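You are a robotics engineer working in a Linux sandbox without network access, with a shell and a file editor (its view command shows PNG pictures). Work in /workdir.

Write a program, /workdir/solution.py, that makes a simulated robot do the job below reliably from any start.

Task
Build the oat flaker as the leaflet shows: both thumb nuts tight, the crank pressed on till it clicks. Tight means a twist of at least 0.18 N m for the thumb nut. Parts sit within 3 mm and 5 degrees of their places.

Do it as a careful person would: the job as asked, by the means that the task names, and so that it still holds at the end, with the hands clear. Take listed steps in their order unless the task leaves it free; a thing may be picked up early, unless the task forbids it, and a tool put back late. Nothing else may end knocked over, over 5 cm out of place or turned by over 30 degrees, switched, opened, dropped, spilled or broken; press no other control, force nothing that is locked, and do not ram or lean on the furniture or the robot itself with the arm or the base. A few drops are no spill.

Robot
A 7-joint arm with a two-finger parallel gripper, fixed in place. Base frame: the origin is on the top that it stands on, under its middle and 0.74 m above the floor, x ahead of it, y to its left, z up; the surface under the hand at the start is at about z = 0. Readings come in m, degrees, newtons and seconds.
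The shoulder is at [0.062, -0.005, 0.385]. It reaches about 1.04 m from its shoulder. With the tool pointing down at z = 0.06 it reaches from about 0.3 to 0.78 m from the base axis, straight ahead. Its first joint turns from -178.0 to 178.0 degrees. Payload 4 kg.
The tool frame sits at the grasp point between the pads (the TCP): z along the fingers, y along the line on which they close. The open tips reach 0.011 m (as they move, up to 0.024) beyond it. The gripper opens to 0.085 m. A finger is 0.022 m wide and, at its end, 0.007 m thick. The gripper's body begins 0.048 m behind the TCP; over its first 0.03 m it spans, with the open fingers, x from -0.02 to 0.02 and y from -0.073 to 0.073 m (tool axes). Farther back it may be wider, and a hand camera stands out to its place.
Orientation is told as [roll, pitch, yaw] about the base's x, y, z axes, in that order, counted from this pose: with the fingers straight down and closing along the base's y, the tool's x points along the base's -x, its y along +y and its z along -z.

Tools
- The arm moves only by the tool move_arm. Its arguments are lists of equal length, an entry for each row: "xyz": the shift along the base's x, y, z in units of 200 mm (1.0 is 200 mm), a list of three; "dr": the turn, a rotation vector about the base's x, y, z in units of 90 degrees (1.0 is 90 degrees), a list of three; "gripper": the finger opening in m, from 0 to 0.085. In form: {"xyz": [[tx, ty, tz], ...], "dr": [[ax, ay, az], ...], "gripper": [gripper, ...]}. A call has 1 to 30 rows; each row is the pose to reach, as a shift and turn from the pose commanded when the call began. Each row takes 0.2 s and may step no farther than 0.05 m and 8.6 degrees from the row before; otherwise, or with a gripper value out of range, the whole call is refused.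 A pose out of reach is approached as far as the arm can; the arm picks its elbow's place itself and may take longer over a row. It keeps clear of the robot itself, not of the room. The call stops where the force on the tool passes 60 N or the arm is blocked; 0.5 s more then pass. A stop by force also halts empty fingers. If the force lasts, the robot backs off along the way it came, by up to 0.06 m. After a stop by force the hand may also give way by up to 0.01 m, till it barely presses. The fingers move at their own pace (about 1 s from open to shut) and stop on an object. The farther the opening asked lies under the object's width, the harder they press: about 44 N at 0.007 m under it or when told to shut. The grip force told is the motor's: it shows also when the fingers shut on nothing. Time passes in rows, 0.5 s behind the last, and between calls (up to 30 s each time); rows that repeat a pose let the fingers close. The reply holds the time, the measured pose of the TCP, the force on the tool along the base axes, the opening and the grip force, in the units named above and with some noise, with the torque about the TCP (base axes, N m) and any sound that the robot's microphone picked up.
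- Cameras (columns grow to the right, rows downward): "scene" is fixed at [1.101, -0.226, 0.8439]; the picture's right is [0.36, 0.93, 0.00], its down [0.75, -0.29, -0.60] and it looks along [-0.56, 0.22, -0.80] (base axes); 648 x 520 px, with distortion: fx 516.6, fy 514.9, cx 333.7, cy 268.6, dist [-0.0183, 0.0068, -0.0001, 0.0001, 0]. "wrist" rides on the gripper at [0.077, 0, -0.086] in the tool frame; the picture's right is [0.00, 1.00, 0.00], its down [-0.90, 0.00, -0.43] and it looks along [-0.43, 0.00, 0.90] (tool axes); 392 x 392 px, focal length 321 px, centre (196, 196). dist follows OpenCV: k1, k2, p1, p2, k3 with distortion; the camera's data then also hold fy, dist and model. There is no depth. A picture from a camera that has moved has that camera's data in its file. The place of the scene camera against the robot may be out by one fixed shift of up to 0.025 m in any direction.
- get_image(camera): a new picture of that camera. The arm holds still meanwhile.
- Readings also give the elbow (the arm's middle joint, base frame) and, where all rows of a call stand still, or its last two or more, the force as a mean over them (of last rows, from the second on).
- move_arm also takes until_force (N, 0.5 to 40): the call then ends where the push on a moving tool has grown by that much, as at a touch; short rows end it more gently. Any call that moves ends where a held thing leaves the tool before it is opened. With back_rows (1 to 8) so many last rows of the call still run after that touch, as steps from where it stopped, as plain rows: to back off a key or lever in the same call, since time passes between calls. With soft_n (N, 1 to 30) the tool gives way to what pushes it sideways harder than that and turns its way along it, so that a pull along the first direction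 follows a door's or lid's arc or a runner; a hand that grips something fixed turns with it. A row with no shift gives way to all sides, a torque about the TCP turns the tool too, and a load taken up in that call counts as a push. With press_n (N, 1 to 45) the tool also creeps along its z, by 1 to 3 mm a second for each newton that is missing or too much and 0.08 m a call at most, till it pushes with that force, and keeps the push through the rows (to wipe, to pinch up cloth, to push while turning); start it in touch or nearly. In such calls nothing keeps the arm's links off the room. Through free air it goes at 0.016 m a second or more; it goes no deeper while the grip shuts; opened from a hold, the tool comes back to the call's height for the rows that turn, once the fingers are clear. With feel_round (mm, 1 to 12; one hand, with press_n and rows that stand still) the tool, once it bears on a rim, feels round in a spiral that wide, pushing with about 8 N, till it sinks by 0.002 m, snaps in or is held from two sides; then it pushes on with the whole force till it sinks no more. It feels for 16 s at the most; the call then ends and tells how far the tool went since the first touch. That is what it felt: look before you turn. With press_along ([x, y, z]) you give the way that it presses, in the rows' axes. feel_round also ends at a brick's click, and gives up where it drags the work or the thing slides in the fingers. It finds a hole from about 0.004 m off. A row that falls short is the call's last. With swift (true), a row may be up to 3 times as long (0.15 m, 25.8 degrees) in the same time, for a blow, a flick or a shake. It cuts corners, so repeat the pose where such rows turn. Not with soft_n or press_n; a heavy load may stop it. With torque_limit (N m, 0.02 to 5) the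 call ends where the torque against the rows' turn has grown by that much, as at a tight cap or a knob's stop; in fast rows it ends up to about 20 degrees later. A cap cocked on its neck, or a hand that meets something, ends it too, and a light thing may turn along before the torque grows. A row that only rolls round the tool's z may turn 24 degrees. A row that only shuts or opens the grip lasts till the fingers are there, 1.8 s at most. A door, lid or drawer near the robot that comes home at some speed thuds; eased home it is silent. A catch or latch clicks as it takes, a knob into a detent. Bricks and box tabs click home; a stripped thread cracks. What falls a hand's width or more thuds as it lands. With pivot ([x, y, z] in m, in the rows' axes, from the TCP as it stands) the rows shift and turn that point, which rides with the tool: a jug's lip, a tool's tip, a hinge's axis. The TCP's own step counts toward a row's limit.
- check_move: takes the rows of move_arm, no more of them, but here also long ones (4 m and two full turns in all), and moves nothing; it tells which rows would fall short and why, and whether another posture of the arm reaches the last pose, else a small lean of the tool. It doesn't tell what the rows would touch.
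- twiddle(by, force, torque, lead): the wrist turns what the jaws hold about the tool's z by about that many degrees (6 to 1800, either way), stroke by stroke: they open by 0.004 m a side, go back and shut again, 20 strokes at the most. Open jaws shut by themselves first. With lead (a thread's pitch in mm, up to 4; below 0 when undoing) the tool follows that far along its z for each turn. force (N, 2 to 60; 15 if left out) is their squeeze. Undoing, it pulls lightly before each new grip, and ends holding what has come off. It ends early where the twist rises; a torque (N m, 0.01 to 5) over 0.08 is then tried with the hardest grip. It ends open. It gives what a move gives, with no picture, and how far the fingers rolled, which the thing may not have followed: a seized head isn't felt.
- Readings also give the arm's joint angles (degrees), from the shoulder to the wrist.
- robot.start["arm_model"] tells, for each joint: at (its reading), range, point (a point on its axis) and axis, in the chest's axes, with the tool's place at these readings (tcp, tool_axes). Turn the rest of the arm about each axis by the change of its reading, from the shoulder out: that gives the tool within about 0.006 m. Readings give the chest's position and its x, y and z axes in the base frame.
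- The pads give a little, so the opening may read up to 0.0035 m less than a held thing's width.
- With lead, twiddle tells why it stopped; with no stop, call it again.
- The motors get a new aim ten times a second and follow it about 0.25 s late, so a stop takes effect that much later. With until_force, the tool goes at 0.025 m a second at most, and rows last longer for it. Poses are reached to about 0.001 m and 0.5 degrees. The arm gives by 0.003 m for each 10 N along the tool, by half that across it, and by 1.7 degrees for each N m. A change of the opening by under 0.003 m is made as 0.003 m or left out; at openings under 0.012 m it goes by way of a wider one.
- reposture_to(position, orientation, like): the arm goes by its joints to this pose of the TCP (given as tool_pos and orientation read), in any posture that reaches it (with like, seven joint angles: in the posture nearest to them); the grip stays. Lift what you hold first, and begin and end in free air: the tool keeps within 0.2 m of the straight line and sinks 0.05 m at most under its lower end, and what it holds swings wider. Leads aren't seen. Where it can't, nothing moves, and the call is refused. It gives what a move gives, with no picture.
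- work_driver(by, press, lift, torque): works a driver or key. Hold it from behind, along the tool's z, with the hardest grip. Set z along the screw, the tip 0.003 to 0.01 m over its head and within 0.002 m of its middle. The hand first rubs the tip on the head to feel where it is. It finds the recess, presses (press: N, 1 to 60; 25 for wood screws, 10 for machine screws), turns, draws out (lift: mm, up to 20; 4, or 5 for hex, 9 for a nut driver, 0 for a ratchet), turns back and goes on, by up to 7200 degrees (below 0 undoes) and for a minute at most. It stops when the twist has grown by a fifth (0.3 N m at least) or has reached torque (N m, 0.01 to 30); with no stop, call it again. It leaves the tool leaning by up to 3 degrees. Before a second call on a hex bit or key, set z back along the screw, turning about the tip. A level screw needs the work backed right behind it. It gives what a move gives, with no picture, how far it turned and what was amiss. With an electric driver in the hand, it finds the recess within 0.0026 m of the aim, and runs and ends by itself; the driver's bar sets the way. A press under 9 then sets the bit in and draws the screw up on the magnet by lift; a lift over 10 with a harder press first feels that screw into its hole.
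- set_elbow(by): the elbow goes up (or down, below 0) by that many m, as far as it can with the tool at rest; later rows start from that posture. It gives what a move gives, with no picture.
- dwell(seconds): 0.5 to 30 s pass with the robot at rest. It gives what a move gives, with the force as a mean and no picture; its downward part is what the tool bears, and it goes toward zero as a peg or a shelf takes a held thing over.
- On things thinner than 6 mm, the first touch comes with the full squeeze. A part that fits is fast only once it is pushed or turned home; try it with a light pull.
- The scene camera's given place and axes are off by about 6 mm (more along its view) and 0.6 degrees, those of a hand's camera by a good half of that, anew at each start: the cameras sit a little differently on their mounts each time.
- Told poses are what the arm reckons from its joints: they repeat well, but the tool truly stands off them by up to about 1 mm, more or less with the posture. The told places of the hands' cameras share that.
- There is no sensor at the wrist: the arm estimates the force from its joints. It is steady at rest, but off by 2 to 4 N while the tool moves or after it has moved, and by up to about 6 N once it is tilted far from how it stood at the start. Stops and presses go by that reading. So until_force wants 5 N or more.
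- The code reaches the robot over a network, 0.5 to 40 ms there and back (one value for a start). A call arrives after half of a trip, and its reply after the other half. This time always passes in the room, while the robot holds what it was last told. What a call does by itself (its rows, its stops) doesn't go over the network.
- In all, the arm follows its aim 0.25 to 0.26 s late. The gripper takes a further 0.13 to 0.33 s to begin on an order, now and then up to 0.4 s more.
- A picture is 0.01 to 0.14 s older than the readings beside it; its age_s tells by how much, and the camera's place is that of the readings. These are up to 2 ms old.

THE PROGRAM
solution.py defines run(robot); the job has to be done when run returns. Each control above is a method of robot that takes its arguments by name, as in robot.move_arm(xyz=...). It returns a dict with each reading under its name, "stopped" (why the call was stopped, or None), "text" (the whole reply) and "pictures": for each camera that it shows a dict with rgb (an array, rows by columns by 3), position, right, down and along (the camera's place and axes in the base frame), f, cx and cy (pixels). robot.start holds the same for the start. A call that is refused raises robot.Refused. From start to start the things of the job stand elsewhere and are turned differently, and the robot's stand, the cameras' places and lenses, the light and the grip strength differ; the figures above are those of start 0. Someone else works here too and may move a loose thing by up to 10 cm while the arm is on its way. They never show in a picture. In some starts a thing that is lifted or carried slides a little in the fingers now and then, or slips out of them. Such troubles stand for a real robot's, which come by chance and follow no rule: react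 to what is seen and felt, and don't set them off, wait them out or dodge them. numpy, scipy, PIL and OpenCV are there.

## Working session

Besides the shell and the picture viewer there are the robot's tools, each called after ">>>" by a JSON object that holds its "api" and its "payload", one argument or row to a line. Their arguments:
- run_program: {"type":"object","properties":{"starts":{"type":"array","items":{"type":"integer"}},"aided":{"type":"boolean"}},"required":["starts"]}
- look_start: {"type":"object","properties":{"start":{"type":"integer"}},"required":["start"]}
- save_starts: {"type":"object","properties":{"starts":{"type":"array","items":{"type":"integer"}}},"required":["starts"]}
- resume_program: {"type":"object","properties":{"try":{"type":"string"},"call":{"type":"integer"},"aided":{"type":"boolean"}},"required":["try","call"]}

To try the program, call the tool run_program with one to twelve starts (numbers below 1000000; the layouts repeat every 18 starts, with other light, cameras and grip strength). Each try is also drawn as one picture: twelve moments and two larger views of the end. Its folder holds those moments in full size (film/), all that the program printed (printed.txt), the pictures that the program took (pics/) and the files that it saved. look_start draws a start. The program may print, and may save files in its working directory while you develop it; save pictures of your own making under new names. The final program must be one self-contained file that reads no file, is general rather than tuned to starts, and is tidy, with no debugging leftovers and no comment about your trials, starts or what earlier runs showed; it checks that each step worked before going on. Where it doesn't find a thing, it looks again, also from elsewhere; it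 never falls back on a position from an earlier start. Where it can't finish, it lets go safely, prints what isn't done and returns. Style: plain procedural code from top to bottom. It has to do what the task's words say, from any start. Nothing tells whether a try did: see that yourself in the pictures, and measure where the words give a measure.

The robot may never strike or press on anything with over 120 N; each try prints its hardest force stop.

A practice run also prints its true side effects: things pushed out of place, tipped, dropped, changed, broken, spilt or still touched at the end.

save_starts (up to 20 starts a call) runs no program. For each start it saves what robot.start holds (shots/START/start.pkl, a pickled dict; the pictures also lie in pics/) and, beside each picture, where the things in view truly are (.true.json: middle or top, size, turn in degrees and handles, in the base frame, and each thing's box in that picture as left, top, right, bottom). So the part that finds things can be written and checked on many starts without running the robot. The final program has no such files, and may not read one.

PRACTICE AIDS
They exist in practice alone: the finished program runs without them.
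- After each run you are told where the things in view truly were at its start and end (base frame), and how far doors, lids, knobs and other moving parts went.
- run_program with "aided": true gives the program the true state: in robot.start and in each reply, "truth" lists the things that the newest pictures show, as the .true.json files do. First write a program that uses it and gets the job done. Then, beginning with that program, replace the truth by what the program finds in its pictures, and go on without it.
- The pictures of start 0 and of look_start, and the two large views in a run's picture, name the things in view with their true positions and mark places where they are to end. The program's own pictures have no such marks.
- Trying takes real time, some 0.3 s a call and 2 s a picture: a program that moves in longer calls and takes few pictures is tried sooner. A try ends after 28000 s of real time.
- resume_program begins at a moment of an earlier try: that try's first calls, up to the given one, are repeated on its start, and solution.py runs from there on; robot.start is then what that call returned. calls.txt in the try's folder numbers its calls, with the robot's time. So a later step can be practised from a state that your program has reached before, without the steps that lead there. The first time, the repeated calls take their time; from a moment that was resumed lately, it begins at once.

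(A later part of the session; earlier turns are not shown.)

```bash
cd /workdir && cat measure.py && ls runs && cat runs/009_start18/calls.txt | head -60 && ls runs/009_start18 && cat mk.sh
```

```text
exec(open('src/10_geometry.py').read())
import pickle,sys
O=np.zeros(3)
def frame(d):
    s=[box((-d['bx'],d['bx']),(-d['by'],d['by']),(0,d['bh']))]
    for k in (-1,1):
        s.append(box(sorted((k*d['wi'],k*d['wo'])),(-d['wy'],d['wy']),(d['bh'],d['wh'])))
        s.append(cone(np.array([k*d['px'],0,0]),Z,(d['wh'],d['sh']-1),d['sr']))
        s.append(cone(np.array([k*d['px'],0,0]),Z,(d['sh']-1,d['sh']),(d['sr'],d['sr']-1)))
        for j in (-1,1):
            s.append(cone(np.array([k*d['px'],j*d['py'],0]),Z,(d['wh'],d['ph']-1),d['pr']))
            s.append(cone(np.array([k*d['px'],j*d['py'],0]),Z,(d['ph']-1,d['ph']),(d['pr'],d['pr']-1)))
    s.append(box((-d['wi'],d['wi']),(d['k0'],d['k1']),(d['bh'],d['kh'])))
    return model(s)
def bearing(d):
    xs=(-d['w'],d['w'])
    s=[box(xs,(-d['l'],d['l']),(0,d['n'])),box(xs,(-d['a'],d['a']),(d['n'],d['h'])),box(xs,(d['b'],d['l']),(d['n'],d['h'])),box(xs,(-d['l'],-d['b']),(d['n'],d['h']))]
    return model(s,[(circle((0,y,d['h']),Z,r),Z) for y,r in ((-d['py'],d['r1']),(0,d['r0']),(d['py'],d['r1']))])
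def keeper(d):
    return model([box((-d['w'],d['w']),(-d['l'],d['l']),(0,d['h']))],[(circle((0,y,d['h']),Z,r),Z) for y,r in ((-d['py'],d['r1']),(0,d['r0']),(d['py'],d['r1']))])
def bridge(d):
    return model([box((-d['l'],d['l']),(-d['w'],d['w']),(0,d['h']))],[(circle((y,0,d['h']),Z,r),Z) for y,r in ((-d['px'],d['r1']),(0,d['r0']),(d['px'],d['r1']))])
def nut(d): return model([cone(O,Z,(0,d['h']),d['r'])],[(circle((0,0,d['h']),Z,d['r0']),Z)])
def roller(d): return model([cone(O,X,(-d['l'],d['l']),d['r']),cone(O,X,(d['l'],d['b']),d['s']),cone(O,X,(-d['a'],-d['l']),d['s'])])
def scoop(d):
    xs,ys=(-d['w'],d['w']),(-d['l'],d['l']); t=d['t']; k=np.array([0,0,d['kz']])
    return model([solid(rounded(xs,ys,0,d['c']),rounded(xs,ys,d['h'],d['c'])),cone(k,-Y,(d['l'],d['k0']),d['r0']),cone(k,-Y,(d['k0'],d['k1']),d['r1'])],[(rounded((xs[0]+t,xs[1]-t),(ys[0]+t,ys[1]-t),d['h'],2),Z)])
def hopper(d):
    return model([cone(O,Z,(0,d['z0']),d['r0']),cone(O,Z,(d['z0'],d['z1']),d['r1']),cone(O,Z,(d['z1'],d['z2']),(d['r1'],d['r2'])),cone(O,Z,(d['z2'],d['h']),d['r2'])],[(circle((0,0,d['h']),Z,d['ri']),Z)])
def lid(d):
    return model([cone(O,Z,(0,d['z0']),d['r0']),cone(O,Z,(d['z0'],d['z1']),d['r1']),cone(O,Z,(d['z1'],d['z2']),d['r2']),cone(O,Z,(d['z2'],d['h']),d['r3'])])
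def crank(d):
    return model([cone(O,X,(0,d['h']),d['r']),box((d['a0'],d['a1']),(-d['w'],d['w']),(-d['al'],0)),cone(-Z*d['R'],X,(d['a1'],d['e']),d['r2'])],[(circle(O,X,d['r0']),-X)])
def P(x,y,z,yaw): return pose((x,y,z),spin(Z,yaw))
objs=dict(
 frame=[frame,dict(bx=70,by=60,bh=14.1,wi=31.1,wo=53.05,wy=49.3,wh=70.3,px=42,py=36,sh=124,sr=4,ph=101.1,pr=3,k0=38.2,k1=50.1,kh=59.4),P(.4,-.325,.014,0),'bx sh'],
 bearing=[bearing,dict(w=8,l=48,n=12.4,a=11.1,b=20.05,h=21,py=36,r0=4.5,r1=3.5),P(.558,-.364,.014,64),'l h'],
 keeper=[keeper,dict(w=8,l=48,h=12,py=36,r0=4.5,r1=3.5),P(.071,-.232,.014,-82),'l h'],
 bridge=[bridge,dict(l=56,w=24,h=8,px=42,r1=4.5,r0=15.5),P(.215,-.245,.022,0),'l h'],
 nut=[nut,dict(r=13,h=14,r0=4.3),P(.222,-.319,.014,0),''],
 idle=[roller,dict(l=32,r=15,s=3.9,a=52,b=52),P(.125,-.323,.029,0),'r'],
 drive=[roller,dict(l=32,r=15,s=3.9,a=52,b=78),P(.675,-.323,.029,0),'r'],
 scoop=[scoop,dict(w=29,l=43,h=36,c=4,t=2.5,kz=20,k0=52,k1=60,r0=4,r1=8),P(.01,-.3195,.014,0),'w h'],
 hopper=[hopper,dict(z0=8,r0=15,z1=18,r1=19,z2=44,r2=29.5,h=66,ri=26.5),P(.564,-.215,.014,0),'h'],
 lid=[lid,dict(z0=6,r0=25,z1=11,r1=29.5,z2=20,r2=9,h=31,r3=10),P(.674,-.209,.014,0),'h z0 r0'],
 crank=[crank,dict(h=22,r=10,a0=17,a1=23,w=6,al=50,R=50,e=53,r2=9,r0=4),pose((.7455,-.275,.024),spin(X,90)),''],
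)
NOM=pose((0.077,0,-0.086),np.array([[0,1,0],[-0.9012,0,-0.4334],[-0.4334,0,0.9012]]).T)
fing=model([box((-13,13),(40,75),(-90,13)),box((-13,13),(-75,-40),(-90,13))])
views=[]
for f,n in (('runs/004_start15/views.pkl',7),('runs/005_start15/views.pkl',99)):
    for name,r,im in pickle.load(open(f,'rb'))[:n]:
        u,_,vt=np.linalg.svd(np.c_[im['right'],im['down'],im['along']])
        views.append(dict(name=name,T=pose(im['position'],u@vt),rgb=im['rgb'],img=cv2.GaussianBlur(im['rgb'].astype(np.float32),(0,0),0.6),f=im['f'],c=np.array([im['cx'],im['cy']])-0.5,shift=np.zeros(3)))
M=np.eye(4)
def proj(v,Pc): return Pc[:,:2]/Pc[:,2:]*v['f']+v['c']
def visible(k,v,shapes):
    sh=shapes[k]; T=objs[k][2]; C=shifted(v['T']@M,v['shift']); eye=apply(inverse(T),C[:3,3])
    ray=eye-sh['point']; f1=(ray*sh['first']).sum(1)>0; f2=(ray*sh['second']).sum(1)>0
    idx=np.flatnonzero(np.where(sh['crease'],f1|f2,f1!=f2))
    Pc=apply(inverse(C)@T,sh['point'][idx]); uv=proj(v,Pc)
    idx=idx[(Pc[:,2]>0.03)&(Pc[:,2]<0.33)&(uv>6).all(1)&(uv<386).all(1)]
    idx=idx[~blocked(sh,sh['point'][idx],eye,-0.3*MM)]
    W=apply(T,sh['point'][idx]); hid=np.zeros(len(idx),bool)
    for o,To in [(shapes[j],objs[j][2]) for j in objs if j!=k]+[(fing,v['T']@inverse(NOM))]:
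        I=inverse(To); hid|=blocked(o,apply(I,W),apply(I,C[:3,3]),MM)
    return idx[~hid],C
def step(reach,dims):
    global M
    shapes={k:o[0](o[1]) for k,o in objs.items()}
    cols={}; n=6+3*len(views); der={}
    for k,o in objs.items():
        names=[a for a in o[1] if a not in o[3].split()] if dims else []
        der[k]=[]
        for a in list(names):
            s2=o[0]({**o[1],a:o[1][a]+1e-4})
            if s2['point'].shape==shapes[k]['point'].shape: der[k].append((s2['point']-shapes[k]['point'])/1e-4)
            else: names.remove(a)
        cols[k]=(n,names); n+=6+len(names)
    H=np.zeros((n,n)); b=np.zeros(n); res=[]
    for iv,v in enumerate(views):
        for k,o in objs.items():
            idx,C=visible(k,v,shapes)
            if len(idx)<5: continue
            sh=shapes[k]; A=inverse(C)@o[2]; Pc=apply(A,sh['point'][idx]); uv=proj(v,Pc)
            t=unit(proj(v,apply(A,sh['point'][idx]+1e-5*sh['tangent'][idx]))-uv); nr=np.c_[-t[:,1],t[:,0]]
            s=np.arange(-reach*2-1,reach*2+1.1,0.5)
            prof=0
            for a in (-1,0,1):
                m=(uv[:,None]+s[:,None]*nr[:,None]+a*t[:,None]).astype(np.float32)
                prof=prof+cv2.remap(v['img'],m[...,0],m[...,1],cv2.INTER_CUBIC)/3
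            g=np.linalg.norm(prof[:,2:]-prof[:,:-2],axis=2); ss=s[1:-1]
            pk=(g[:,1:-1]>=g[:,2:])&(g[:,1:-1]>g[:,:-2])
            sc=pk*g[:,1:-1]*np.exp(-0.5*(ss[1:-1]/reach)**2); j=sc.argmax(1)+1; i=np.arange(len(j))
            a0,a1,a2=g[i,j-1],g[i,j],g[i,j+1]; r=ss[j]+0.25*(a0-a2)/np.minimum(a0-2*a1+a2,-1e-6)
            w=(sc.max(1)>0)*a1**2/(a1**2+15**2)/(1+(r/(0.6*reach))**2)**2; r=np.where(w>0,r,0)
            gc=np.c_[nr,-(nr*Pc[:,:2]).sum(1)/Pc[:,2]]*v['f']/Pc[:,2:]; gw=gc@C[:3,:3].T
            J=np.zeros((len(r),n)); J[:,:3]=-np.cross(Pc,gc); J[:,3:6]=-gc; J[:,6+3*iv:9+3*iv]=-gw
            c0,names=cols[k]; J[:,c0:c0+3]=np.cross(sh['point'][idx]@o[2][:3,:3].T,gw); J[:,c0+3:c0+6]=gw
            for q,dp in enumerate(der[k]): J[:,c0+6+q]=((gw@o[2][:3,:3])*dp[idx]).sum(1)
            H+=(J*w[:,None]).T@J; b+=J.T@(w*r); res.append(r[w>0.2])
    d=np.ones(n); d[:3]=1/0.02**2; d[3:6]=1/0.01**2; d[6:6+3*len(views)]=1/0.0003**2
    for iv,v in enumerate(views): b[6+3*iv:9+3*iv]-=v['shift']/0.0003**2
    for k,(c0,names) in cols.items(): d[c0:c0+2]=1e9; d[c0+2]=1/0.1**2; d[c0+3:c0+5]=1/0.003**2; d[c0+5]=1/0.001**2 if reach<3 else 1e10
    for k in ('nut','hopper','lid'): d[cols[k][0]+2]=1e9
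    x=np.linalg.solve(H+np.diag(d),b)
    M=M@nudged(np.eye(4),x[:6])
    for iv,v in enumerate(views): v['shift']+=x[6+3*iv:9+3*iv]
    for k,(c0,names) in cols.items():
        objs[k][2]=nudged(objs[k][2],x[c0:c0+6])
        for q,a in enumerate(names): objs[k][1][a]+=float(np.clip(x[c0+6+q],-1,1))
    return np.median(np.abs(np.concatenate(res)))
for reach,dims in [(6,0)]*3+[(4,0)]*2+[(3,0)]*2+[(2,1)]*5+[(1.5,1)]*4+[(1,1)]*3: e=step(reach,dims)
print(e,np.round(difference(M,np.eye(4)),4)); print('view shift rms',np.std([v['shift'] for v in views],0))
for k,o in objs.items(): print(k,np.round(o[2][:3,3],4),{a:round(b,1) for a,b in o[1].items()})
shapes={k:o[0](o[1]) for k,o in objs.items()}
ims=[]
for v in views:
    K=3; im=cv2.resize(v['rgb'][:,:,::-1],None,fx=K,fy=K,interpolation=cv2.INTER_CUBIC)
    for k in objs:
        idx,C=visible(k,v,shapes)
        for u in (proj(v,apply(inverse(C)@objs[k][2],shapes[k]['point'][idx]))+0.5)*K-0.5: cv2.circle(im,tuple(int(round(x)) for x in u),1,(255,0,255),-1)
    ims.append(im[288:888,288:888])
pickle.dump((M,views,{k:(o[1],o[2]) for k,o in objs.items()}),open('tmp/meas.pkl','wb'))
sel=[8,9,16,28,29,30,32,26,25]
cv2.imwrite('tmp/a.png',np.vstack([np.hstack([ims[j] for j in sel[i:i+3]]) for i in (0,3,6)]))
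002_start15
003_start15
004_start15
005_start15
006_start7
008_start0
008_start3
008_start5
008_start7
009_start18
009_start30
1 1.4 s move_arm
2 5.4 s reposture_to
3 5.4 s get_image
4 6.9 s move_arm
5 6.9 s get_image
6 8.4 s move_arm
7 8.4 s get_image
8 10.1 s move_arm
9 10.2 s get_image
10 11.9 s move_arm
11 11.9 s get_image
12 14.0 s move_arm
13 14.0 s get_image
14 18.3 s reposture_to
15 18.3 s get_image
16 21.2 s move_arm
17 21.2 s get_image
18 23.7 s move_arm
19 23.7 s get_image
20 26.4 s reposture_to
21 26.4 s get_image
22 29.4 s reposture_to
23 29.4 s get_image
24 31.0 s move_arm
25 31.0 s get_image
26 33.0 s move_arm
27 33.0 s get_image
28 35.5 s reposture_to
29 35.5 s get_image
30 39.1 s reposture_to
31 39.1 s get_image
32 41.0 s move_arm
33 41.0 s get_image
34 43.6 s move_arm
35 43.6 s get_image
36 44.8 s move_arm
37 47.5 s reposture_to
38 48.6 s move_arm
39 48.6 s get_image
40 49.8 s move_arm
41 52.6 s reposture_to
42 53.5 s move_arm
43 53.5 s get_image
44 54.8 s move_arm
45 57.7 s reposture_to
46 58.8 s move_arm
47 58.8 s get_image
48 63.1 s reposture_to
49 63.1 s get_image
50 67.2 s reposture_to
51 67.2 s get_image
52 70.0 s reposture_to
53 70.0 s get_image
calls.txt
data.pkl
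film
film.png
pics
printed.txt
solution.py
#!/bin/bash
cat "$@" > solution.py
```

>>> {"api": "run_program", "payload": {
  "starts": [1,2,3,4,5,6,7,8],
  "aided": true
}}

```text
start 1: the program ran to its end; ended at 58 s after 39 calls; force stops 0; side effects: none; picture: runs/010_start1/film.png
truly, at the start (base frame, m): flaker frame middle [0.475, 0.085, 0.076], turned 44.0 degrees; flake scoop middle [0.199, -0.19, 0.032], turned 44.0 degrees; bearing bar middle [0.425, -0.071, 0.025], turned -132.0 degrees; keeper bar middle [0.42, 0.204, 0.02], turned -137.0 degrees; bearing bar middle [0.634, 0.094, 0.022], turned -165.0 degrees; keeper bar middle [0.716, 0.247, 0.02], turned -28.0 degrees; drive roller middle [0.679, 0.288, 0.029], turned -46.0 degrees; idle roller middle [0.277, -0.106, 0.029], turned -46.0 degrees; bridge plate middle [0.287, 0.013, 0.026], turned 44.0 degrees; hopper middle [0.473, 0.284, 0.047], turned 147.0 degrees; hopper lid middle [0.587, 0.349, 0.03], turned -143.0 degrees; thumb nut middle [0.316, -0.157, 0.021], turned -35.0 degrees; thumb nut middle [0.551, 0.255, 0.021], turned 166.0 degrees; crank handle middle [0.688, 0.399, 0.024], turned 134.0 degrees; flaker leaflet middle [0.288, 0.312, 0.133], turned 46.0 degrees
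truly, at the end (base frame, m): flaker frame middle [0.475, 0.085, 0.076], turned 44.0 degrees; flake scoop middle [0.199, -0.19, 0.032], turned 44.0 degrees; bearing bar middle [0.425, -0.071, 0.025], turned -132.0 degrees; keeper bar middle [0.42, 0.204, 0.02], turned -137.0 degrees; bearing bar middle [0.634, 0.094, 0.022], turned -165.0 degrees; keeper bar middle [0.716, 0.247, 0.02], turned -28.0 degrees; drive roller middle [0.679, 0.288, 0.029], turned -46.0 degrees; idle roller middle [0.277, -0.106, 0.029], turned -46.0 degrees; bridge plate middle [0.287, 0.013, 0.026], turned 44.0 degrees; hopper middle [0.473, 0.284, 0.047], turned 147.0 degrees; hopper lid middle [0.587, 0.349, 0.03], turned -143.0 degrees; thumb nut middle [0.316, -0.157, 0.021], turned -35.0 degrees; thumb nut middle [0.551, 0.255, 0.021], turned 166.0 degrees; crank handle middle [0.688, 0.399, 0.024], turned 134.0 degrees; flaker board middle [0.457, 0.103, 0.011], turned 44.0 degrees; flaker leaflet middle [0.288, 0.312, 0.133], turned 46.0 degrees

start 2: the program ran to its end; ended at 49 s after 37 calls; force stops 0; side effects: none; picture: runs/010_start2/film.png
truly, at the start (base frame, m): flaker frame middle [0.597, -0.042, 0.075], turned -108.0 degrees; flake scoop middle [0.809, -0.39, 0.032], turned 99.0 degrees; bearing bar middle [0.473, -0.159, 0.025], turned -176.0 degrees; keeper bar middle [0.522, -0.244, 0.02], turned -27.0 degrees; bearing bar middle [0.399, -0.059, 0.025], turned 41.0 degrees; keeper bar middle [0.463, 0.085, 0.02], turned 147.0 degrees; drive roller middle [0.336, 0.103, 0.029], turned 45.0 degrees; idle roller middle [0.734, -0.295, 0.029], turned 45.0 degrees; bridge plate middle [0.615, -0.287, 0.026], turned 135.0 degrees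; hopper middle [0.378, -0.122, 0.047], turned 59.0 degrees; hopper lid middle [0.254, 0.02, 0.03], turned -152.0 degrees; thumb nut middle [0.695, -0.424, 0.021], turned 99.0 degrees; thumb nut middle [0.378, 0.143, 0.021], turned -160.0 degrees; crank handle middle [0.225, 0.111, 0.024], turned -135.0 degrees; flaker board middle [0.523, -0.117, 0.011], turned 135.0 degrees
truly, at the end (base frame, m): flaker frame middle [0.597, -0.042, 0.075], turned -108.0 degrees; flake scoop middle [0.809, -0.39, 0.032], turned 99.0 degrees; bearing bar middle [0.473, -0.159, 0.025], turned -176.0 degrees; keeper bar middle [0.522, -0.244, 0.02], turned -27.0 degrees; bearing bar middle [0.399, -0.059, 0.025], turned 41.0 degrees; keeper bar middle [0.463, 0.085, 0.02], turned 147.0 degrees; drive roller middle [0.336, 0.103, 0.029], turned 45.0 degrees; idle roller middle [0.734, -0.295, 0.029], turned 45.0 degrees; bridge plate middle [0.615, -0.287, 0.026], turned 135.0 degrees; hopper middle [0.378, -0.122, 0.047], turned 59.0 degrees; hopper lid middle [0.254, 0.02, 0.03], turned -152.0 degrees; thumb nut middle [0.695, -0.424, 0.021], turned 99.0 degrees; thumb nut middle [0.378, 0.143, 0.021], turned -160.0 degrees; crank handle middle [0.225, 0.111, 0.024], turned -135.0 degrees; flaker board middle [0.523, -0.117, 0.011], turned 135.0 degrees; flaker leaflet middle [0.317, -0.284, 0.133], turned 135.0 degrees

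start 3: the program ran to its end; ended at 58 s after 45 calls; force stops 0; side effects: none; picture: runs/010_start3/film.png
truly, at the start (base frame, m): flaker frame middle [0.447, 0.354, 0.076], turned 166.0 degrees; flake scoop middle [0.428, -0.04, 0.032], turned 90.0 degrees; bearing bar middle [0.455, 0.225, 0.025], turned 90.0 degrees; keeper bar middle [0.313, -0.007, 0.02], turned -39.0 degrees; bearing bar middle [0.548, 0.188, 0.008], turned 176.0 degrees; keeper bar middle [0.344, 0.519, 0.02], turned -170.0 degrees; drive roller middle [0.423, 0.638, 0.029], turned 0.0 degrees; idle roller middle [0.423, 0.075, 0.029], turned 0.0 degrees; bridge plate middle [0.345, 0.165, 0.026], turned 90.0 degrees; hopper middle [0.311, 0.347, 0.047], turned 64.0 degrees; hopper lid middle [0.493, 0.674, 0.03], turned -179.0 degrees; thumb nut middle [0.413, 0.188, 0.021], turned 15.0 degrees; thumb nut middle [0.265, 0.559, 0.013], turned -91.0 degrees; crank handle middle [0.35, 0.721, 0.024], turned 180.0 degrees; flaker board middle [0.4, 0.35, 0.011], turned 90.0 degrees
truly, at the end (base frame, m): flaker frame middle [0.447, 0.354, 0.076], turned 166.0 degrees; flake scoop middle [0.428, -0.04, 0.032], turned 90.0 degrees; bearing bar middle [0.455, 0.225, 0.025], turned 90.0 degrees; keeper bar middle [0.313, -0.007, 0.02], turned -39.0 degrees; bearing bar middle [0.548, 0.188, 0.008], turned 176.0 degrees; keeper bar middle [0.344, 0.519, 0.02], turned -170.0 degrees; drive roller middle [0.423, 0.638, 0.029], turned 0.0 degrees; idle roller middle [0.423, 0.075, 0.029], turned 0.0 degrees; bridge plate middle [0.345, 0.165, 0.026], turned 90.0 degrees; hopper middle [0.311, 0.347, 0.047], turned 64.0 degrees; hopper lid middle [0.493, 0.674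, 0.03], turned -179.0 degrees; thumb nut middle [0.413, 0.188, 0.021], turned 15.0 degrees; thumb nut middle [0.265, 0.559, 0.013], turned -91.0 degrees; crank handle middle [0.35, 0.721, 0.024], turned 180.0 degrees; flaker board middle [0.4, 0.35, 0.011], turned 90.0 degrees; flaker leaflet middle [0.127, 0.353, 0.133], turned 94.0 degrees

start 4: the program ran to its end; ended at 48 s after 37 calls; force stops 0; side effects: none; picture: runs/010_start4/film.png
truly, at the start (base frame, m): flaker frame middle [0.59, 0.02, 0.075], turned 150.0 degrees; flake scoop middle [0.275, -0.19, 0.032], turned 45.0 degrees; bearing bar middle [0.459, -0.104, 0.025], turned 165.0 degrees; keeper bar middle [0.351, 0.091, 0.02], turned 153.0 degrees; bearing bar middle [0.668, 0.36, 0.025], turned 86.0 degrees; keeper bar middle [0.672, 0.197, 0.02], turned -72.0 degrees; drive roller middle [0.75, 0.293, 0.029], turned -45.0 degrees; idle roller middle [0.352, -0.105, 0.029], turned -45.0 degrees; bridge plate middle [0.361, 0.014, 0.026], turned 45.0 degrees; hopper middle [0.57, 0.294, 0.047], turned -38.0 degrees; hopper lid middle [0.852, 0.272, 0.03], turned -118.0 degrees; thumb nut middle [0.333, -0.255, 0.021], turned 121.0 degrees; thumb nut middle [0.55, 0.156, 0.021], turned 172.0 degrees; crank handle middle [0.758, 0.404, 0.024], turned 135.0 degrees; flaker board middle [0.53, 0.106, 0.011], turned 45.0 degrees; flaker leaflet middle [0.305, 0.276, 0.133], turned 49.0 degrees
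truly, at the end (base frame, m): flaker frame middle [0.59, 0.02, 0.075], turned 150.0 degrees; flake scoop middle [0.275, -0.19, 0.032], turned 45.0 degrees; bearing bar middle [0.459, -0.104, 0.025], turned 165.0 degrees; keeper bar middle [0.351, 0.091, 0.02], turned 153.0 degrees; bearing bar middle [0.668, 0.36, 0.025], turned 86.0 degrees; keeper bar middle [0.672, 0.197, 0.02], turned -72.0 degrees; drive roller middle [0.75, 0.293, 0.029], turned -45.0 degrees; idle roller middle [0.352, -0.105, 0.029], turned -45.0 degrees; bridge plate middle [0.361, 0.014, 0.026], turned 45.0 degrees; hopper middle [0.57, 0.294, 0.047], turned -38.0 degrees; hopper lid middle [0.852, 0.272, 0.03], turned -118.0 degrees; thumb nut middle [0.333, -0.255, 0.021], turned 121.0 degrees; thumb nut middle [0.55, 0.156, 0.021], turned 172.0 degrees; crank handle middle [0.758, 0.404, 0.024], turned 135.0 degrees; flaker board middle [0.53, 0.106, 0.011], turned 45.0 degrees; flaker leaflet middle [0.305, 0.276, 0.133], turned 49.0 degrees

start 5: the program ran to its end; ended at 67 s after 51 calls; force stops 0; side effects: none; picture: runs/010_start5/film.png
truly, at the start (base frame, m): flaker frame middle [0.389, 0.298, 0.076], turned -23.0 degrees; flake scoop middle [0.428, -0.09, 0.032], turned 90.0 degrees; bearing bar middle [0.509, 0.002, 0.025], turned 79.0 degrees; keeper bar middle [0.529, 0.134, 0.018], turned -123.0 degrees; bearing bar middle [0.532, 0.553, 0.022], turned 91.0 degrees; keeper bar middle [0.397, 0.749, 0.008], turned 4.0 degrees; drive roller middle [0.423, 0.588, 0.029], turned 0.0 degrees; idle roller middle [0.423, 0.025, 0.029], turned 0.0 degrees; bridge plate middle [0.345, 0.115, 0.026], turned 90.0 degrees; hopper middle [0.299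, 0.443, 0.047], turned 98.0 degrees; hopper lid middle [0.3, 0.59, 0.03], turned -77.0 degrees; thumb nut middle [0.333, -0.072, 0.021], turned -47.0 degrees; thumb nut middle [0.265, 0.523, 0.013], turned -94.0 degrees; crank handle middle [0.35, 0.671, 0.024], turned 180.0 degrees; flaker board middle [0.4, 0.3, 0.011], turned 90.0 degrees; flaker leaflet middle [0.132, 0.373, 0.133], turned 95.0 degrees
truly, at the end (base frame, m): flaker frame middle [0.389, 0.298, 0.076], turned -23.0 degrees; flake scoop middle [0.428, -0.09, 0.032], turned 90.0 degrees; bearing bar middle [0.509, 0.002, 0.025], turned 79.0 degrees; keeper bar middle [0.529, 0.134, 0.018], turned -123.0 degrees; bearing bar middle [0.549, 0.548, 0.019], turned 102.0 degrees; keeper bar middle [0.397, 0.749, 0.008], turned 4.0 degrees; drive roller middle [0.426, 0.572, 0.029], turned -4.0 degrees; idle roller middle [0.423, 0.025, 0.029], turned 0.0 degrees; bridge plate middle [0.345, 0.115, 0.026], turned 90.0 degrees; hopper middle [0.299, 0.443, 0.047], turned 98.0 degrees; hopper lid middle [0.3, 0.59, 0.03], turned -77.0 degrees; thumb nut middle [0.333, -0.072, 0.021], turned -47.0 degrees; thumb nut middle [0.265, 0.523, 0.013], turned -94.0 degrees; crank handle middle [0.35, 0.671, 0.024], turned 180.0 degrees; flaker leaflet middle [0.132, 0.373, 0.133], turned 95.0 degrees; flaker board middle [0.4, 0.3, 0.011], turned 90.0 degrees

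start 6: the program ran to its end; ended at 68 s after 47 calls; force stops 0; side effects: none; picture: runs/010_start6/film.png
truly, at the start (base frame, m): flaker frame middle [0.487, -0.405, 0.075], turned -91.0 degrees; flake scoop middle [0.06, -0.328, 0.032], turned 0.0 degrees; bearing bar middle [0.327, -0.389, 0.025], turned -131.0 degrees; keeper bar middle [0.148, -0.219, 0.02], turned 120.0 degrees; bearing bar middle [0.643, -0.357, 0.025], turned -176.0 degrees; keeper bar middle [0.746, -0.424, 0.019], turned -20.0 degrees; drive roller middle [0.738, -0.323, 0.029], turned -90.0 degrees; idle roller middle [0.175, -0.323, 0.029], turned -90.0 degrees; bridge plate middle [0.265, -0.245, 0.026], turned 0.0 degrees; hopper middle [0.495, -0.182, 0.047], turned 167.0 degrees; hopper lid middle [0.704, -0.201, 0.03], turned 142.0 degrees; thumb nut middle [0.079, -0.437, 0.013], turned -177.0 degrees; thumb nut middle [0.607, -0.189, 0.021], turned 10.0 degrees; crank handle middle [0.822, -0.25, 0.024], turned 90.0 degrees; flaker board middle [0.45, -0.3, 0.011], turned 0.0 degrees
truly, at the end (base frame, m): flaker frame middle [0.487, -0.405, 0.075], turned -91.0 degrees; flake scoop middle [0.06, -0.328, 0.032], turned 0.0 degrees; bearing bar middle [0.327, -0.389, 0.025], turned -131.0 degrees; keeper bar middle [0.148, -0.219, 0.02], turned 120.0 degrees; bearing bar middle [0.643, -0.357, 0.025], turned -176.0 degrees; keeper bar middle [0.746, -0.424, 0.019], turned -20.0 degrees; drive roller middle [0.738, -0.323, 0.029], turned -90.0 degrees; idle roller middle [0.175, -0.323, 0.029], turned -90.0 degrees; bridge plate middle [0.265, -0.245, 0.026], turned 0.0 degrees; hopper middle [0.495, -0.182, 0.047], turned 167.0 degrees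; hopper lid middle [0.704, -0.201, 0.03], turned 142.0 degrees; thumb nut middle [0.079, -0.437, 0.013], turned -177.0 degrees; crank handle middle [0.822, -0.25, 0.024], turned 90.0 degrees; flaker board middle [0.45, -0.3, 0.011], turned 0.0 degrees; flaker leaflet middle [0.482, -0.019, 0.133], turned 2.0 degrees

start 7: the program ran to its end; ended at 52 s after 41 calls; force stops 0; side effects: none; picture: runs/010_start7/film.png
truly, at the start (base frame, m): flaker frame middle [0.48, 0.313, 0.076], turned -29.0 degrees; flake scoop middle [0.428, -0.04, 0.032], turned 90.0 degrees; bearing bar middle [0.304, 0.296, 0.025], turned -134.0 degrees; keeper bar middle [0.506, 0.13, 0.02], turned -20.0 degrees; bearing bar middle [0.285, 0.454, 0.025], turned -86.0 degrees; keeper bar middle [0.455, 0.527, 0.02], turned 90.0 degrees; drive roller middle [0.423, 0.638, 0.029], turned 0.0 degrees; idle roller middle [0.423, 0.075, 0.029], turned 0.0 degrees; bridge plate middle [0.345, 0.165, 0.026], turned 90.0 degrees; hopper middle [0.281, 0.561, 0.047], turned -69.0 degrees; hopper lid middle [0.514, 0.675, 0.03], turned 150.0 degrees; thumb nut middle [0.534, -0.02, 0.013], turned -86.0 degrees; thumb nut middle [0.336, 0.64, 0.021], turned 85.0 degrees; crank handle middle [0.35, 0.721, 0.024], turned 180.0 degrees; flaker leaflet middle [0.119, 0.375, 0.133], turned 90.0 degrees; flaker board middle [0.4, 0.35, 0.011], turned 90.0 degrees
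truly, at the end (base frame, m): flaker frame middle [0.48, 0.313, 0.076], turned -29.0 degrees; flake scoop middle [0.428, -0.04, 0.032], turned 90.0 degrees; bearing bar middle [0.304, 0.296, 0.025], turned -134.0 degrees; keeper bar middle [0.506, 0.13, 0.02], turned -20.0 degrees; bearing bar middle [0.285, 0.454, 0.025], turned -86.0 degrees; keeper bar middle [0.455, 0.527, 0.02], turned 90.0 degrees; drive roller middle [0.423, 0.638, 0.029], turned 0.0 degrees; idle roller middle [0.423, 0.075, 0.029], turned 0.0 degrees; bridge plate middle [0.345, 0.165, 0.026], turned 90.0 degrees; hopper middle [0.281, 0.561, 0.047], turned -69.0 degrees; hopper lid middle [0.514, 0.675, 0.03], turned 150.0 degrees; thumb nut middle [0.534, -0.02, 0.013], turned -86.0 degrees; thumb nut middle [0.336, 0.64, 0.021], turned 85.0 degrees; crank handle middle [0.35, 0.721, 0.024], turned 180.0 degrees; flaker board middle [0.4, 0.35, 0.011], turned 90.0 degrees; flaker leaflet middle [0.119, 0.375, 0.133], turned 90.0 degrees

start 8: the program ran to its end; ended at 56 s after 39 calls; force stops 0; side effects: none; picture: runs/010_start8/film.png
truly, at the start (base frame, m): flaker frame middle [0.452, 0.083, 0.076], turned -172.0 degrees; flake scoop middle [0.208, -0.193, 0.032], turned 44.0 degrees; bearing bar middle [0.161, -0.089, 0.025], turned 89.0 degrees; keeper bar middle [0.402, -0.073, 0.02], turned -159.0 degrees; bearing bar middle [0.564, 0.192, 0.025], turned 43.0 degrees; keeper bar middle [0.633, 0.184, 0.02], turned 44.0 degrees; drive roller middle [0.69, 0.284, 0.029], turned -46.0 degrees; idle roller middle [0.286, -0.108, 0.029], turned -46.0 degrees; bridge plate middle [0.297, 0.01, 0.026], turned 44.0 degrees; hopper middle [0.519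, 0.302, 0.047], turned 112.0 degrees; hopper lid middle [0.576, 0.39, 0.025], turned -87.0 degrees; thumb nut middle [0.354, -0.174, 0.021], turned 120.0 degrees; thumb nut middle [0.792, 0.265, 0.021], turned 149.0 degrees; crank handle middle [0.699, 0.394, 0.024], turned 134.0 degrees; flaker leaflet middle [0.267, 0.305, 0.133], turned 45.0 degrees
truly, at the end (base frame, m): flaker frame middle [0.452, 0.083, 0.076], turned -172.0 degrees; flake scoop middle [0.208, -0.193, 0.032], turned 44.0 degrees; bearing bar middle [0.161, -0.089, 0.025], turned 89.0 degrees; keeper bar middle [0.402, -0.073, 0.02], turned -159.0 degrees; bearing bar middle [0.564, 0.192, 0.025], turned 43.0 degrees; keeper bar middle [0.633, 0.184, 0.02], turned 44.0 degrees; drive roller middle [0.69, 0.284, 0.029], turned -46.0 degrees; idle roller middle [0.286, -0.108, 0.029], turned -46.0 degrees; bridge plate middle [0.297, 0.01, 0.026], turned 44.0 degrees; hopper middle [0.519, 0.302, 0.047], turned 112.0 degrees; hopper lid middle [0.576, 0.39, 0.025], turned -87.0 degrees; thumb nut middle [0.354, -0.174, 0.021], turned 120.0 degrees; thumb nut middle [0.792, 0.265, 0.021], turned 149.0 degrees; crank handle middle [0.699, 0.394, 0.024], turned 134.0 degrees; flaker board middle [0.468, 0.1, 0.011], turned 44.0 degrees; flaker leaflet middle [0.267, 0.305, 0.133], turned 45.0 degrees
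```

>>> {"api": "run_program", "payload": {
  "starts": [9,10,11,13,14,15,16,17],
  "aided": true
}}

```text
start 9: the program ran to its end; ended at 48 s after 37 calls; force stops 0; side effects: none; picture: runs/011_start9/film.png
truly, at the start (base frame, m): flaker frame middle [0.46, -0.01, 0.076], turned -119.0 degrees; flake scoop middle [0.213, -0.19, 0.032], turned 46.0 degrees; bearing bar middle [0.617, 0.14, 0.025], turned 171.0 degrees; keeper bar middle [0.343, 0.118, 0.02], turned -172.0 degrees; bearing bar middle [0.421, 0.189, 0.025], turned -84.0 degrees; keeper bar middle [0.71, 0.218, 0.02], turned -166.0 degrees; drive roller middle [0.682, 0.3, 0.029], turned -44.0 degrees; idle roller middle [0.29, -0.104, 0.029], turned -44.0 degrees; bridge plate middle [0.296, 0.015, 0.026], turned 46.0 degrees; hopper middle [0.486, 0.268, 0.047], turned 128.0 degrees; hopper lid middle [0.556, 0.396, 0.024], turned 106.0 degrees; thumb nut middle [0.562, 0.047, 0.021], turned -134.0 degrees; thumb nut middle [0.738, 0.279, 0.021], turned -144.0 degrees; crank handle middle [0.688, 0.411, 0.024], turned 136.0 degrees; flaker board middle [0.465, 0.11, 0.011], turned 46.0 degrees
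truly, at the end (base frame, m): flaker frame middle [0.46, -0.01, 0.076], turned -119.0 degrees; flake scoop middle [0.213, -0.19, 0.032], turned 46.0 degrees; bearing bar middle [0.617, 0.14, 0.025], turned 171.0 degrees; keeper bar middle [0.343, 0.118, 0.02], turned -172.0 degrees; bearing bar middle [0.421, 0.189, 0.025], turned -84.0 degrees; keeper bar middle [0.71, 0.218, 0.02], turned -166.0 degrees; drive roller middle [0.682, 0.3, 0.029], turned -44.0 degrees; idle roller middle [0.29, -0.104, 0.029], turned -44.0 degrees; bridge plate middle [0.296, 0.015, 0.026], turned 46.0 degrees; hopper middle [0.486, 0.268, 0.047], turned 128.0 degrees; hopper lid middle [0.556, 0.396, 0.024], turned 106.0 degrees; thumb nut middle [0.562, 0.047, 0.021], turned -134.0 degrees; thumb nut middle [0.738, 0.279, 0.021], turned -144.0 degrees; crank handle middle [0.688, 0.411, 0.024], turned 136.0 degrees; flaker board middle [0.465, 0.11, 0.011], turned 46.0 degrees; flaker leaflet middle [0.308, 0.353, 0.133], turned 46.0 degrees

start 10: the program ran to its end; ended at 50 s after 37 calls; force stops 0; side effects: none; picture: runs/011_start10/film.png
truly, at the start (base frame, m): flaker frame middle [0.538, -0.084, 0.076], turned 134.0 degrees; flake scoop middle [0.811, -0.363, 0.032], turned 134.0 degrees; bearing bar middle [0.444, -0.179, 0.025], turned 121.0 degrees; keeper bar middle [0.682, -0.191, 0.02], turned 134.0 degrees; bearing bar middle [0.375, 0.21, 0.025], turned 80.0 degrees; keeper bar middle [0.332, -0.01, 0.02], turned -35.0 degrees; drive roller middle [0.337, 0.122, 0.029], turned 44.0 degrees; idle roller middle [0.727, -0.284, 0.029], turned 44.0 degrees; bridge plate middle [0.609, -0.273, 0.026], turned 134.0 degrees; hopper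 middle [0.401, -0.132, 0.047], turned -144.0 degrees; hopper lid middle [0.271, 0.053, 0.03], turned 167.0 degrees; thumb nut middle [0.597, -0.012, 0.021], turned -70.0 degrees; thumb nut middle [0.552, 0.062, 0.013], turned 137.0 degrees; crank handle middle [0.226, 0.131, 0.024], turned -136.0 degrees; flaker board middle [0.52, -0.102, 0.011], turned 134.0 degrees; flaker leaflet middle [0.348, -0.319, 0.133], turned 136.0 degrees
truly, at the end (base frame, m): flaker frame middle [0.538, -0.084, 0.076], turned 134.0 degrees; flake scoop middle [0.811, -0.363, 0.032], turned 134.0 degrees; bearing bar middle [0.444, -0.179, 0.025], turned 121.0 degrees; keeper bar middle [0.682, -0.191, 0.02], turned 134.0 degrees; bearing bar middle [0.375, 0.21, 0.025], turned 80.0 degrees; keeper bar middle [0.332, -0.01, 0.02], turned -35.0 degrees; drive roller middle [0.337, 0.122, 0.029], turned 44.0 degrees; idle roller middle [0.727, -0.284, 0.029], turned 44.0 degrees; bridge plate middle [0.609, -0.273, 0.026], turned 134.0 degrees; hopper middle [0.401, -0.132, 0.047], turned -144.0 degrees; hopper lid middle [0.271, 0.053, 0.03], turned 167.0 degrees; thumb nut middle [0.597, -0.012, 0.021], turned -70.0 degrees; thumb nut middle [0.552, 0.062, 0.013], turned 137.0 degrees; crank handle middle [0.226, 0.131, 0.024], turned -136.0 degrees; flaker board middle [0.52, -0.102, 0.011], turned 134.0 degrees

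start 11: the program ran to its end; ended at 65 s after 47 calls; force stops 0; side effects: none; picture: runs/011_start11/film.png
truly, at the start (base frame, m): flaker frame middle [0.584, 0.023, 0.076], turned -60.0 degrees; flake scoop middle [0.823, -0.288, 0.032], turned 135.0 degrees; bearing bar middle [0.8, -0.156, 0.025], turned 149.0 degrees; keeper bar middle [0.717, -0.324, 0.02], turned -115.0 degrees; bearing bar middle [0.436, 0.096, 0.025], turned 36.0 degrees; keeper bar middle [0.361, -0.017, 0.02], turned -41.0 degrees; drive roller middle [0.339, 0.187, 0.029], turned 45.0 degrees; idle roller middle [0.738, -0.211, 0.029], turned 45.0 degrees; bridge plate middle [0.619, -0.203, 0.026], turned 135.0 degrees; hopper middle [0.499, -0.143, 0.047], turned 101.0 degrees; hopper lid middle [0.274, 0.033, 0.025], turned 29.0 degrees; thumb nut middle [0.867, -0.181, 0.013], turned -53.0 degrees; thumb nut middle [0.35, 0.251, 0.021], turned 8.0 degrees; crank handle middle [0.228, 0.194, 0.024], turned -135.0 degrees; flaker board middle [0.527, -0.033, 0.011], turned 135.0 degrees; flaker leaflet middle [0.322, -0.221, 0.133], turned 135.0 degrees
truly, at the end (base frame, m): flaker frame middle [0.584, 0.023, 0.076], turned -60.0 degrees; flake scoop middle [0.818, -0.304, 0.032], turned 138.0 degrees; bearing bar middle [0.8, -0.156, 0.025], turned 149.0 degrees; keeper bar middle [0.717, -0.324, 0.02], turned -115.0 degrees; bearing bar middle [0.436, 0.096, 0.025], turned 36.0 degrees; keeper bar middle [0.361, -0.017, 0.02], turned -41.0 degrees; drive roller middle [0.339, 0.187, 0.029], turned 45.0 degrees; idle roller middle [0.738, -0.211, 0.029], turned 45.0 degrees; bridge plate middle [0.619, -0.203, 0.026], turned 135.0 degrees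; hopper middle [0.499, -0.143, 0.047], turned 101.0 degrees; hopper lid middle [0.274, 0.033, 0.025], turned 29.0 degrees; thumb nut middle [0.867, -0.181, 0.013], turned -53.0 degrees; thumb nut middle [0.35, 0.251, 0.021], turned 8.0 degrees; crank handle middle [0.228, 0.194, 0.024], turned -135.0 degrees; flaker board middle [0.527, -0.033, 0.011], turned 135.0 degrees; flaker leaflet middle [0.322, -0.221, 0.133], turned 135.0 degrees

start 13: the program ran to its end; ended at 53 s after 41 calls; force stops 0; side effects: none; picture: runs/011_start13/film.png
truly, at the start (base frame, m): flaker frame middle [0.569, 0.002, 0.076], turned 146.0 degrees; flake scoop middle [0.826, -0.291, 0.032], turned 135.0 degrees; bearing bar middle [0.526, -0.188, 0.025], turned -144.0 degrees; keeper bar middle [0.629, -0.317, 0.006], turned -134.0 degrees; bearing bar middle [0.464, 0.096, 0.025], turned -50.0 degrees; keeper bar middle [0.274, 0.083, 0.02], turned -85.0 degrees; drive roller middle [0.343, 0.185, 0.029], turned 45.0 degrees; idle roller middle [0.741, -0.213, 0.029], turned 45.0 degrees; bridge plate middle [0.622, -0.205, 0.026], turned 135.0 degrees; hopper middle [0.398, 0.022, 0.047], turned -53.0 degrees; hopper lid middle [0.44, -0.092, 0.03], turned -32.0 degrees; thumb nut middle [0.82, -0.14, 0.01], turned 20.0 degrees; thumb nut middle [0.417, 0.271, 0.013], turned 133.0 degrees; crank handle middle [0.232, 0.192, 0.024], turned -135.0 degrees; flaker leaflet middle [0.34, -0.246, 0.133], turned 138.0 degrees
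truly, at the end (base frame, m): flaker frame middle [0.569, 0.002, 0.076], turned 146.0 degrees; flake scoop middle [0.826, -0.291, 0.032], turned 135.0 degrees; keeper bar middle [0.629, -0.317, 0.006], turned -134.0 degrees; bearing bar middle [0.464, 0.096, 0.025], turned -50.0 degrees; keeper bar middle [0.274, 0.083, 0.02], turned -85.0 degrees; drive roller middle [0.343, 0.185, 0.029], turned 45.0 degrees; idle roller middle [0.741, -0.213, 0.029], turned 45.0 degrees; bridge plate middle [0.622, -0.205, 0.026], turned 135.0 degrees; thumb nut middle [0.82, -0.14, 0.01], turned 20.0 degrees; thumb nut middle [0.417, 0.271, 0.013], turned 133.0 degrees; crank handle middle [0.232, 0.192, 0.024], turned -135.0 degrees; flaker board middle [0.53, -0.035, 0.011], turned 135.0 degrees

start 14: the program ran to its end; ended at 55 s after 39 calls; force stops 0; side effects: none; picture: runs/011_start14/film.png
truly, at the start (base frame, m): flaker frame middle [0.548, 0.088, 0.076], turned 45.0 degrees; flake scoop middle [0.218, -0.142, 0.032], turned -124.0 degrees; bearing bar middle [0.426, -0.158, 0.025], turned -45.0 degrees; keeper bar middle [0.397, 0.151, 0.019], turned 80.0 degrees; bearing bar middle [0.649, 0.161, 0.025], turned -131.0 degrees; keeper bar middle [0.748, 0.16, 0.02], turned -132.0 degrees; drive roller middle [0.75, 0.293, 0.029], turned -45.0 degrees; idle roller middle [0.352, -0.105, 0.029], turned -45.0 degrees; bridge plate middle [0.361, 0.014, 0.026], turned 45.0 degrees; hopper middle [0.531, 0.247, 0.047], turned 88.0 degrees; hopper lid middle [0.63, 0.343, 0.03], turned 71.0 degrees; thumb nut middle [0.336, -0.25, 0.021], turned 178.0 degrees; thumb nut middle [0.686, 0.223, 0.021], turned 112.0 degrees; crank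 handle middle [0.758, 0.404, 0.024], turned 135.0 degrees; flaker leaflet middle [0.333, 0.304, 0.133], turned 45.0 degrees; flaker board middle [0.53, 0.106, 0.011], turned 45.0 degrees
truly, at the end (base frame, m): flaker frame middle [0.548, 0.088, 0.076], turned 45.0 degrees; flake scoop middle [0.218, -0.142, 0.032], turned -124.0 degrees; bearing bar middle [0.426, -0.158, 0.025], turned -45.0 degrees; keeper bar middle [0.397, 0.151, 0.019], turned 80.0 degrees; bearing bar middle [0.649, 0.161, 0.025], turned -131.0 degrees; keeper bar middle [0.748, 0.16, 0.02], turned -132.0 degrees; drive roller middle [0.75, 0.293, 0.029], turned -45.0 degrees; idle roller middle [0.352, -0.105, 0.029], turned -45.0 degrees; bridge plate middle [0.361, 0.014, 0.026], turned 45.0 degrees; hopper middle [0.531, 0.247, 0.047], turned 88.0 degrees; hopper lid middle [0.63, 0.343, 0.03], turned 71.0 degrees; thumb nut middle [0.336, -0.25, 0.021], turned 178.0 degrees; thumb nut middle [0.686, 0.223, 0.021], turned 112.0 degrees; crank handle middle [0.758, 0.404, 0.024], turned 135.0 degrees; flaker board middle [0.53, 0.106, 0.011], turned 45.0 degrees; flaker leaflet middle [0.333, 0.304, 0.133], turned 45.0 degrees

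start 15: the program ran to its end; ended at 45 s after 33 calls; force stops 0; side effects: none; picture: runs/011_start15/film.png
truly, at the start (base frame, m): flaker frame middle [0.4, -0.325, 0.076], turned 0.0 degrees; flake scoop middle [0.01, -0.328, 0.032], turned 0.0 degrees; bearing bar middle [0.46, -0.184, 0.025], turned -160.0 degrees; keeper bar middle [0.071, -0.232, 0.02], turned -82.0 degrees; bearing bar middle [0.558, -0.364, 0.025], turned 64.0 degrees; keeper bar middle [0.349, -0.198, 0.02], turned 80.0 degrees; drive roller middle [0.688, -0.323, 0.029], turned -90.0 degrees; idle roller middle [0.125, -0.323, 0.029], turned -90.0 degrees; bridge plate middle [0.215, -0.245, 0.026], turned 0.0 degrees; hopper middle [0.564, -0.215, 0.047], turned -111.0 degrees; hopper lid middle [0.674, -0.209, 0.03], turned -14.0 degrees; thumb nut middle [0.222, -0.319, 0.021], turned 98.0 degrees; thumb nut middle [0.423, -0.419, 0.021], turned -42.0 degrees; crank handle middle [0.772, -0.25, 0.024], turned 90.0 degrees; flaker board middle [0.4, -0.3, 0.011], turned 0.0 degrees; flaker leaflet middle [0.4, -0.02, 0.133], turned 0.0 degrees
truly, at the end (base frame, m): flaker frame middle [0.4, -0.325, 0.076], turned 0.0 degrees; flake scoop middle [0.01, -0.328, 0.032], turned 0.0 degrees; keeper bar middle [0.071, -0.232, 0.02], turned -82.0 degrees; bearing bar middle [0.558, -0.364, 0.025], turned 64.0 degrees; keeper bar middle [0.349, -0.198, 0.02], turned 80.0 degrees; drive roller middle [0.688, -0.323, 0.029], turned -90.0 degrees; idle roller middle [0.125, -0.323, 0.029], turned -90.0 degrees; bridge plate middle [0.215, -0.245, 0.026], turned 0.0 degrees; hopper middle [0.564, -0.215, 0.047], turned -111.0 degrees; hopper lid middle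 [0.674, -0.209, 0.03], turned -14.0 degrees; thumb nut middle [0.222, -0.319, 0.021], turned 98.0 degrees; thumb nut middle [0.423, -0.419, 0.021], turned -42.0 degrees; crank handle middle [0.772, -0.25, 0.024], turned 90.0 degrees; flaker board middle [0.4, -0.3, 0.011], turned 0.0 degrees; flaker leaflet middle [0.4, -0.02, 0.133], turned 0.0 degrees

start 16: the program ran to its end; ended at 61 s after 41 calls; force stops 0; side effects: none; picture: runs/011_start16/film.png
truly, at the start (base frame, m): flaker frame middle [0.431, 0.393, 0.075], turned 100.0 degrees; flake scoop middle [0.834, 0.32, 0.032], turned 179.0 degrees; bearing bar middle [0.644, 0.409, 0.025], turned 93.0 degrees; keeper bar middle [0.758, 0.179, 0.02], turned -158.0 degrees; bearing bar middle [0.32, 0.353, 0.025], turned 179.0 degrees; keeper bar middle [0.408, 0.186, 0.02], turned -139.0 degrees; drive roller middle [0.156, 0.323, 0.029], turned 89.0 degrees; idle roller middle [0.719, 0.316, 0.029], turned 89.0 degrees; bridge plate middle [0.628, 0.239, 0.026], turned 179.0 degrees; hopper middle [0.271, 0.217, 0.047], turned 16.0 degrees; hopper lid middle [0.188, 0.262, 0.03], turned 1.0 degrees; thumb nut middle [0.863, 0.444, 0.007], turned -73.0 degrees; thumb nut middle [0.044, 0.341, 0.021], turned -35.0 degrees; crank handle middle [0.072, 0.251, 0.024], turned -91.0 degrees; flaker board middle [0.444, 0.296, 0.011], turned 179.0 degrees; flaker leaflet middle [0.45, 0.02, 0.133], turned 180.0 degrees
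truly, at the end (base frame, m): flaker frame middle [0.431, 0.393, 0.075], turned 100.0 degrees; flake scoop middle [0.834, 0.32, 0.032], turned 179.0 degrees; bearing bar middle [0.644, 0.409, 0.025], turned 93.0 degrees; keeper bar middle [0.758, 0.179, 0.02], turned -158.0 degrees; bearing bar middle [0.32, 0.353, 0.025], turned 179.0 degrees; keeper bar middle [0.408, 0.186, 0.02], turned -139.0 degrees; drive roller middle [0.156, 0.323, 0.029], turned 89.0 degrees; idle roller middle [0.719, 0.316, 0.029], turned 89.0 degrees; hopper middle [0.271, 0.217, 0.047], turned 16.0 degrees; hopper lid middle [0.188, 0.262, 0.03], turned 1.0 degrees; thumb nut middle [0.863, 0.444, 0.007], turned -73.0 degrees; thumb nut middle [0.044, 0.341, 0.021], turned -35.0 degrees; crank handle middle [0.072, 0.251, 0.024], turned -91.0 degrees; flaker board middle [0.444, 0.296, 0.011], turned 179.0 degrees; flaker leaflet middle [0.45, 0.02, 0.133], turned 180.0 degrees

start 17: the program ran to its end; ended at 54 s after 43 calls; force stops 0; side effects: none; picture: runs/011_start17/film.png
truly, at the start (base frame, m): flaker frame middle [0.586, -0.09, 0.076], turned -36.0 degrees; flake scoop middle [0.812, -0.38, 0.032], turned 132.0 degrees; bearing bar middle [0.654, -0.166, 0.025], turned 132.0 degrees; keeper bar middle [0.689, -0.204, 0.02], turned 132.0 degrees; bearing bar middle [0.502, -0.24, 0.025], turned 48.0 degrees; keeper bar middle [0.422, 0.151, 0.02], turned -145.0 degrees; drive roller middle [0.353, 0.119, 0.029], turned 42.0 degrees; idle roller middle [0.731, -0.299, 0.029], turned 42.0 degrees; bridge plate middle [0.613, -0.284, 0.026], turned 132.0 degrees; hopper middle [0.373, -0.017, 0.047], turned 4.0 degrees; hopper lid middle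 [0.248, 0.005, 0.025], turned -52.0 degrees; thumb nut middle [0.799, -0.232, 0.021], turned 80.0 degrees; thumb nut middle [0.412, -0.099, 0.021], turned 106.0 degrees; crank handle middle [0.243, 0.132, 0.024], turned -138.0 degrees; flaker board middle [0.529, -0.11, 0.011], turned 132.0 degrees
truly, at the end (base frame, m): flaker frame middle [0.586, -0.09, 0.076], turned -36.0 degrees; flake scoop middle [0.812, -0.38, 0.032], turned 132.0 degrees; bearing bar middle [0.654, -0.166, 0.025], turned 132.0 degrees; keeper bar middle [0.689, -0.204, 0.02], turned 132.0 degrees; bearing bar middle [0.502, -0.24, 0.025], turned 48.0 degrees; keeper bar middle [0.422, 0.151, 0.02], turned -145.0 degrees; drive roller middle [0.353, 0.119, 0.029], turned 42.0 degrees; idle roller middle [0.731, -0.299, 0.029], turned 42.0 degrees; bridge plate middle [0.613, -0.284, 0.026], turned 132.0 degrees; hopper middle [0.373, -0.017, 0.047], turned 4.0 degrees; hopper lid middle [0.248, 0.005, 0.025], turned -52.0 degrees; thumb nut middle [0.799, -0.232, 0.021], turned 80.0 degrees; thumb nut middle [0.412, -0.099, 0.021], turned 106.0 degrees; crank handle middle [0.243, 0.132, 0.024], turned -138.0 degrees; flaker board middle [0.529, -0.11, 0.011], turned 132.0 degrees
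```

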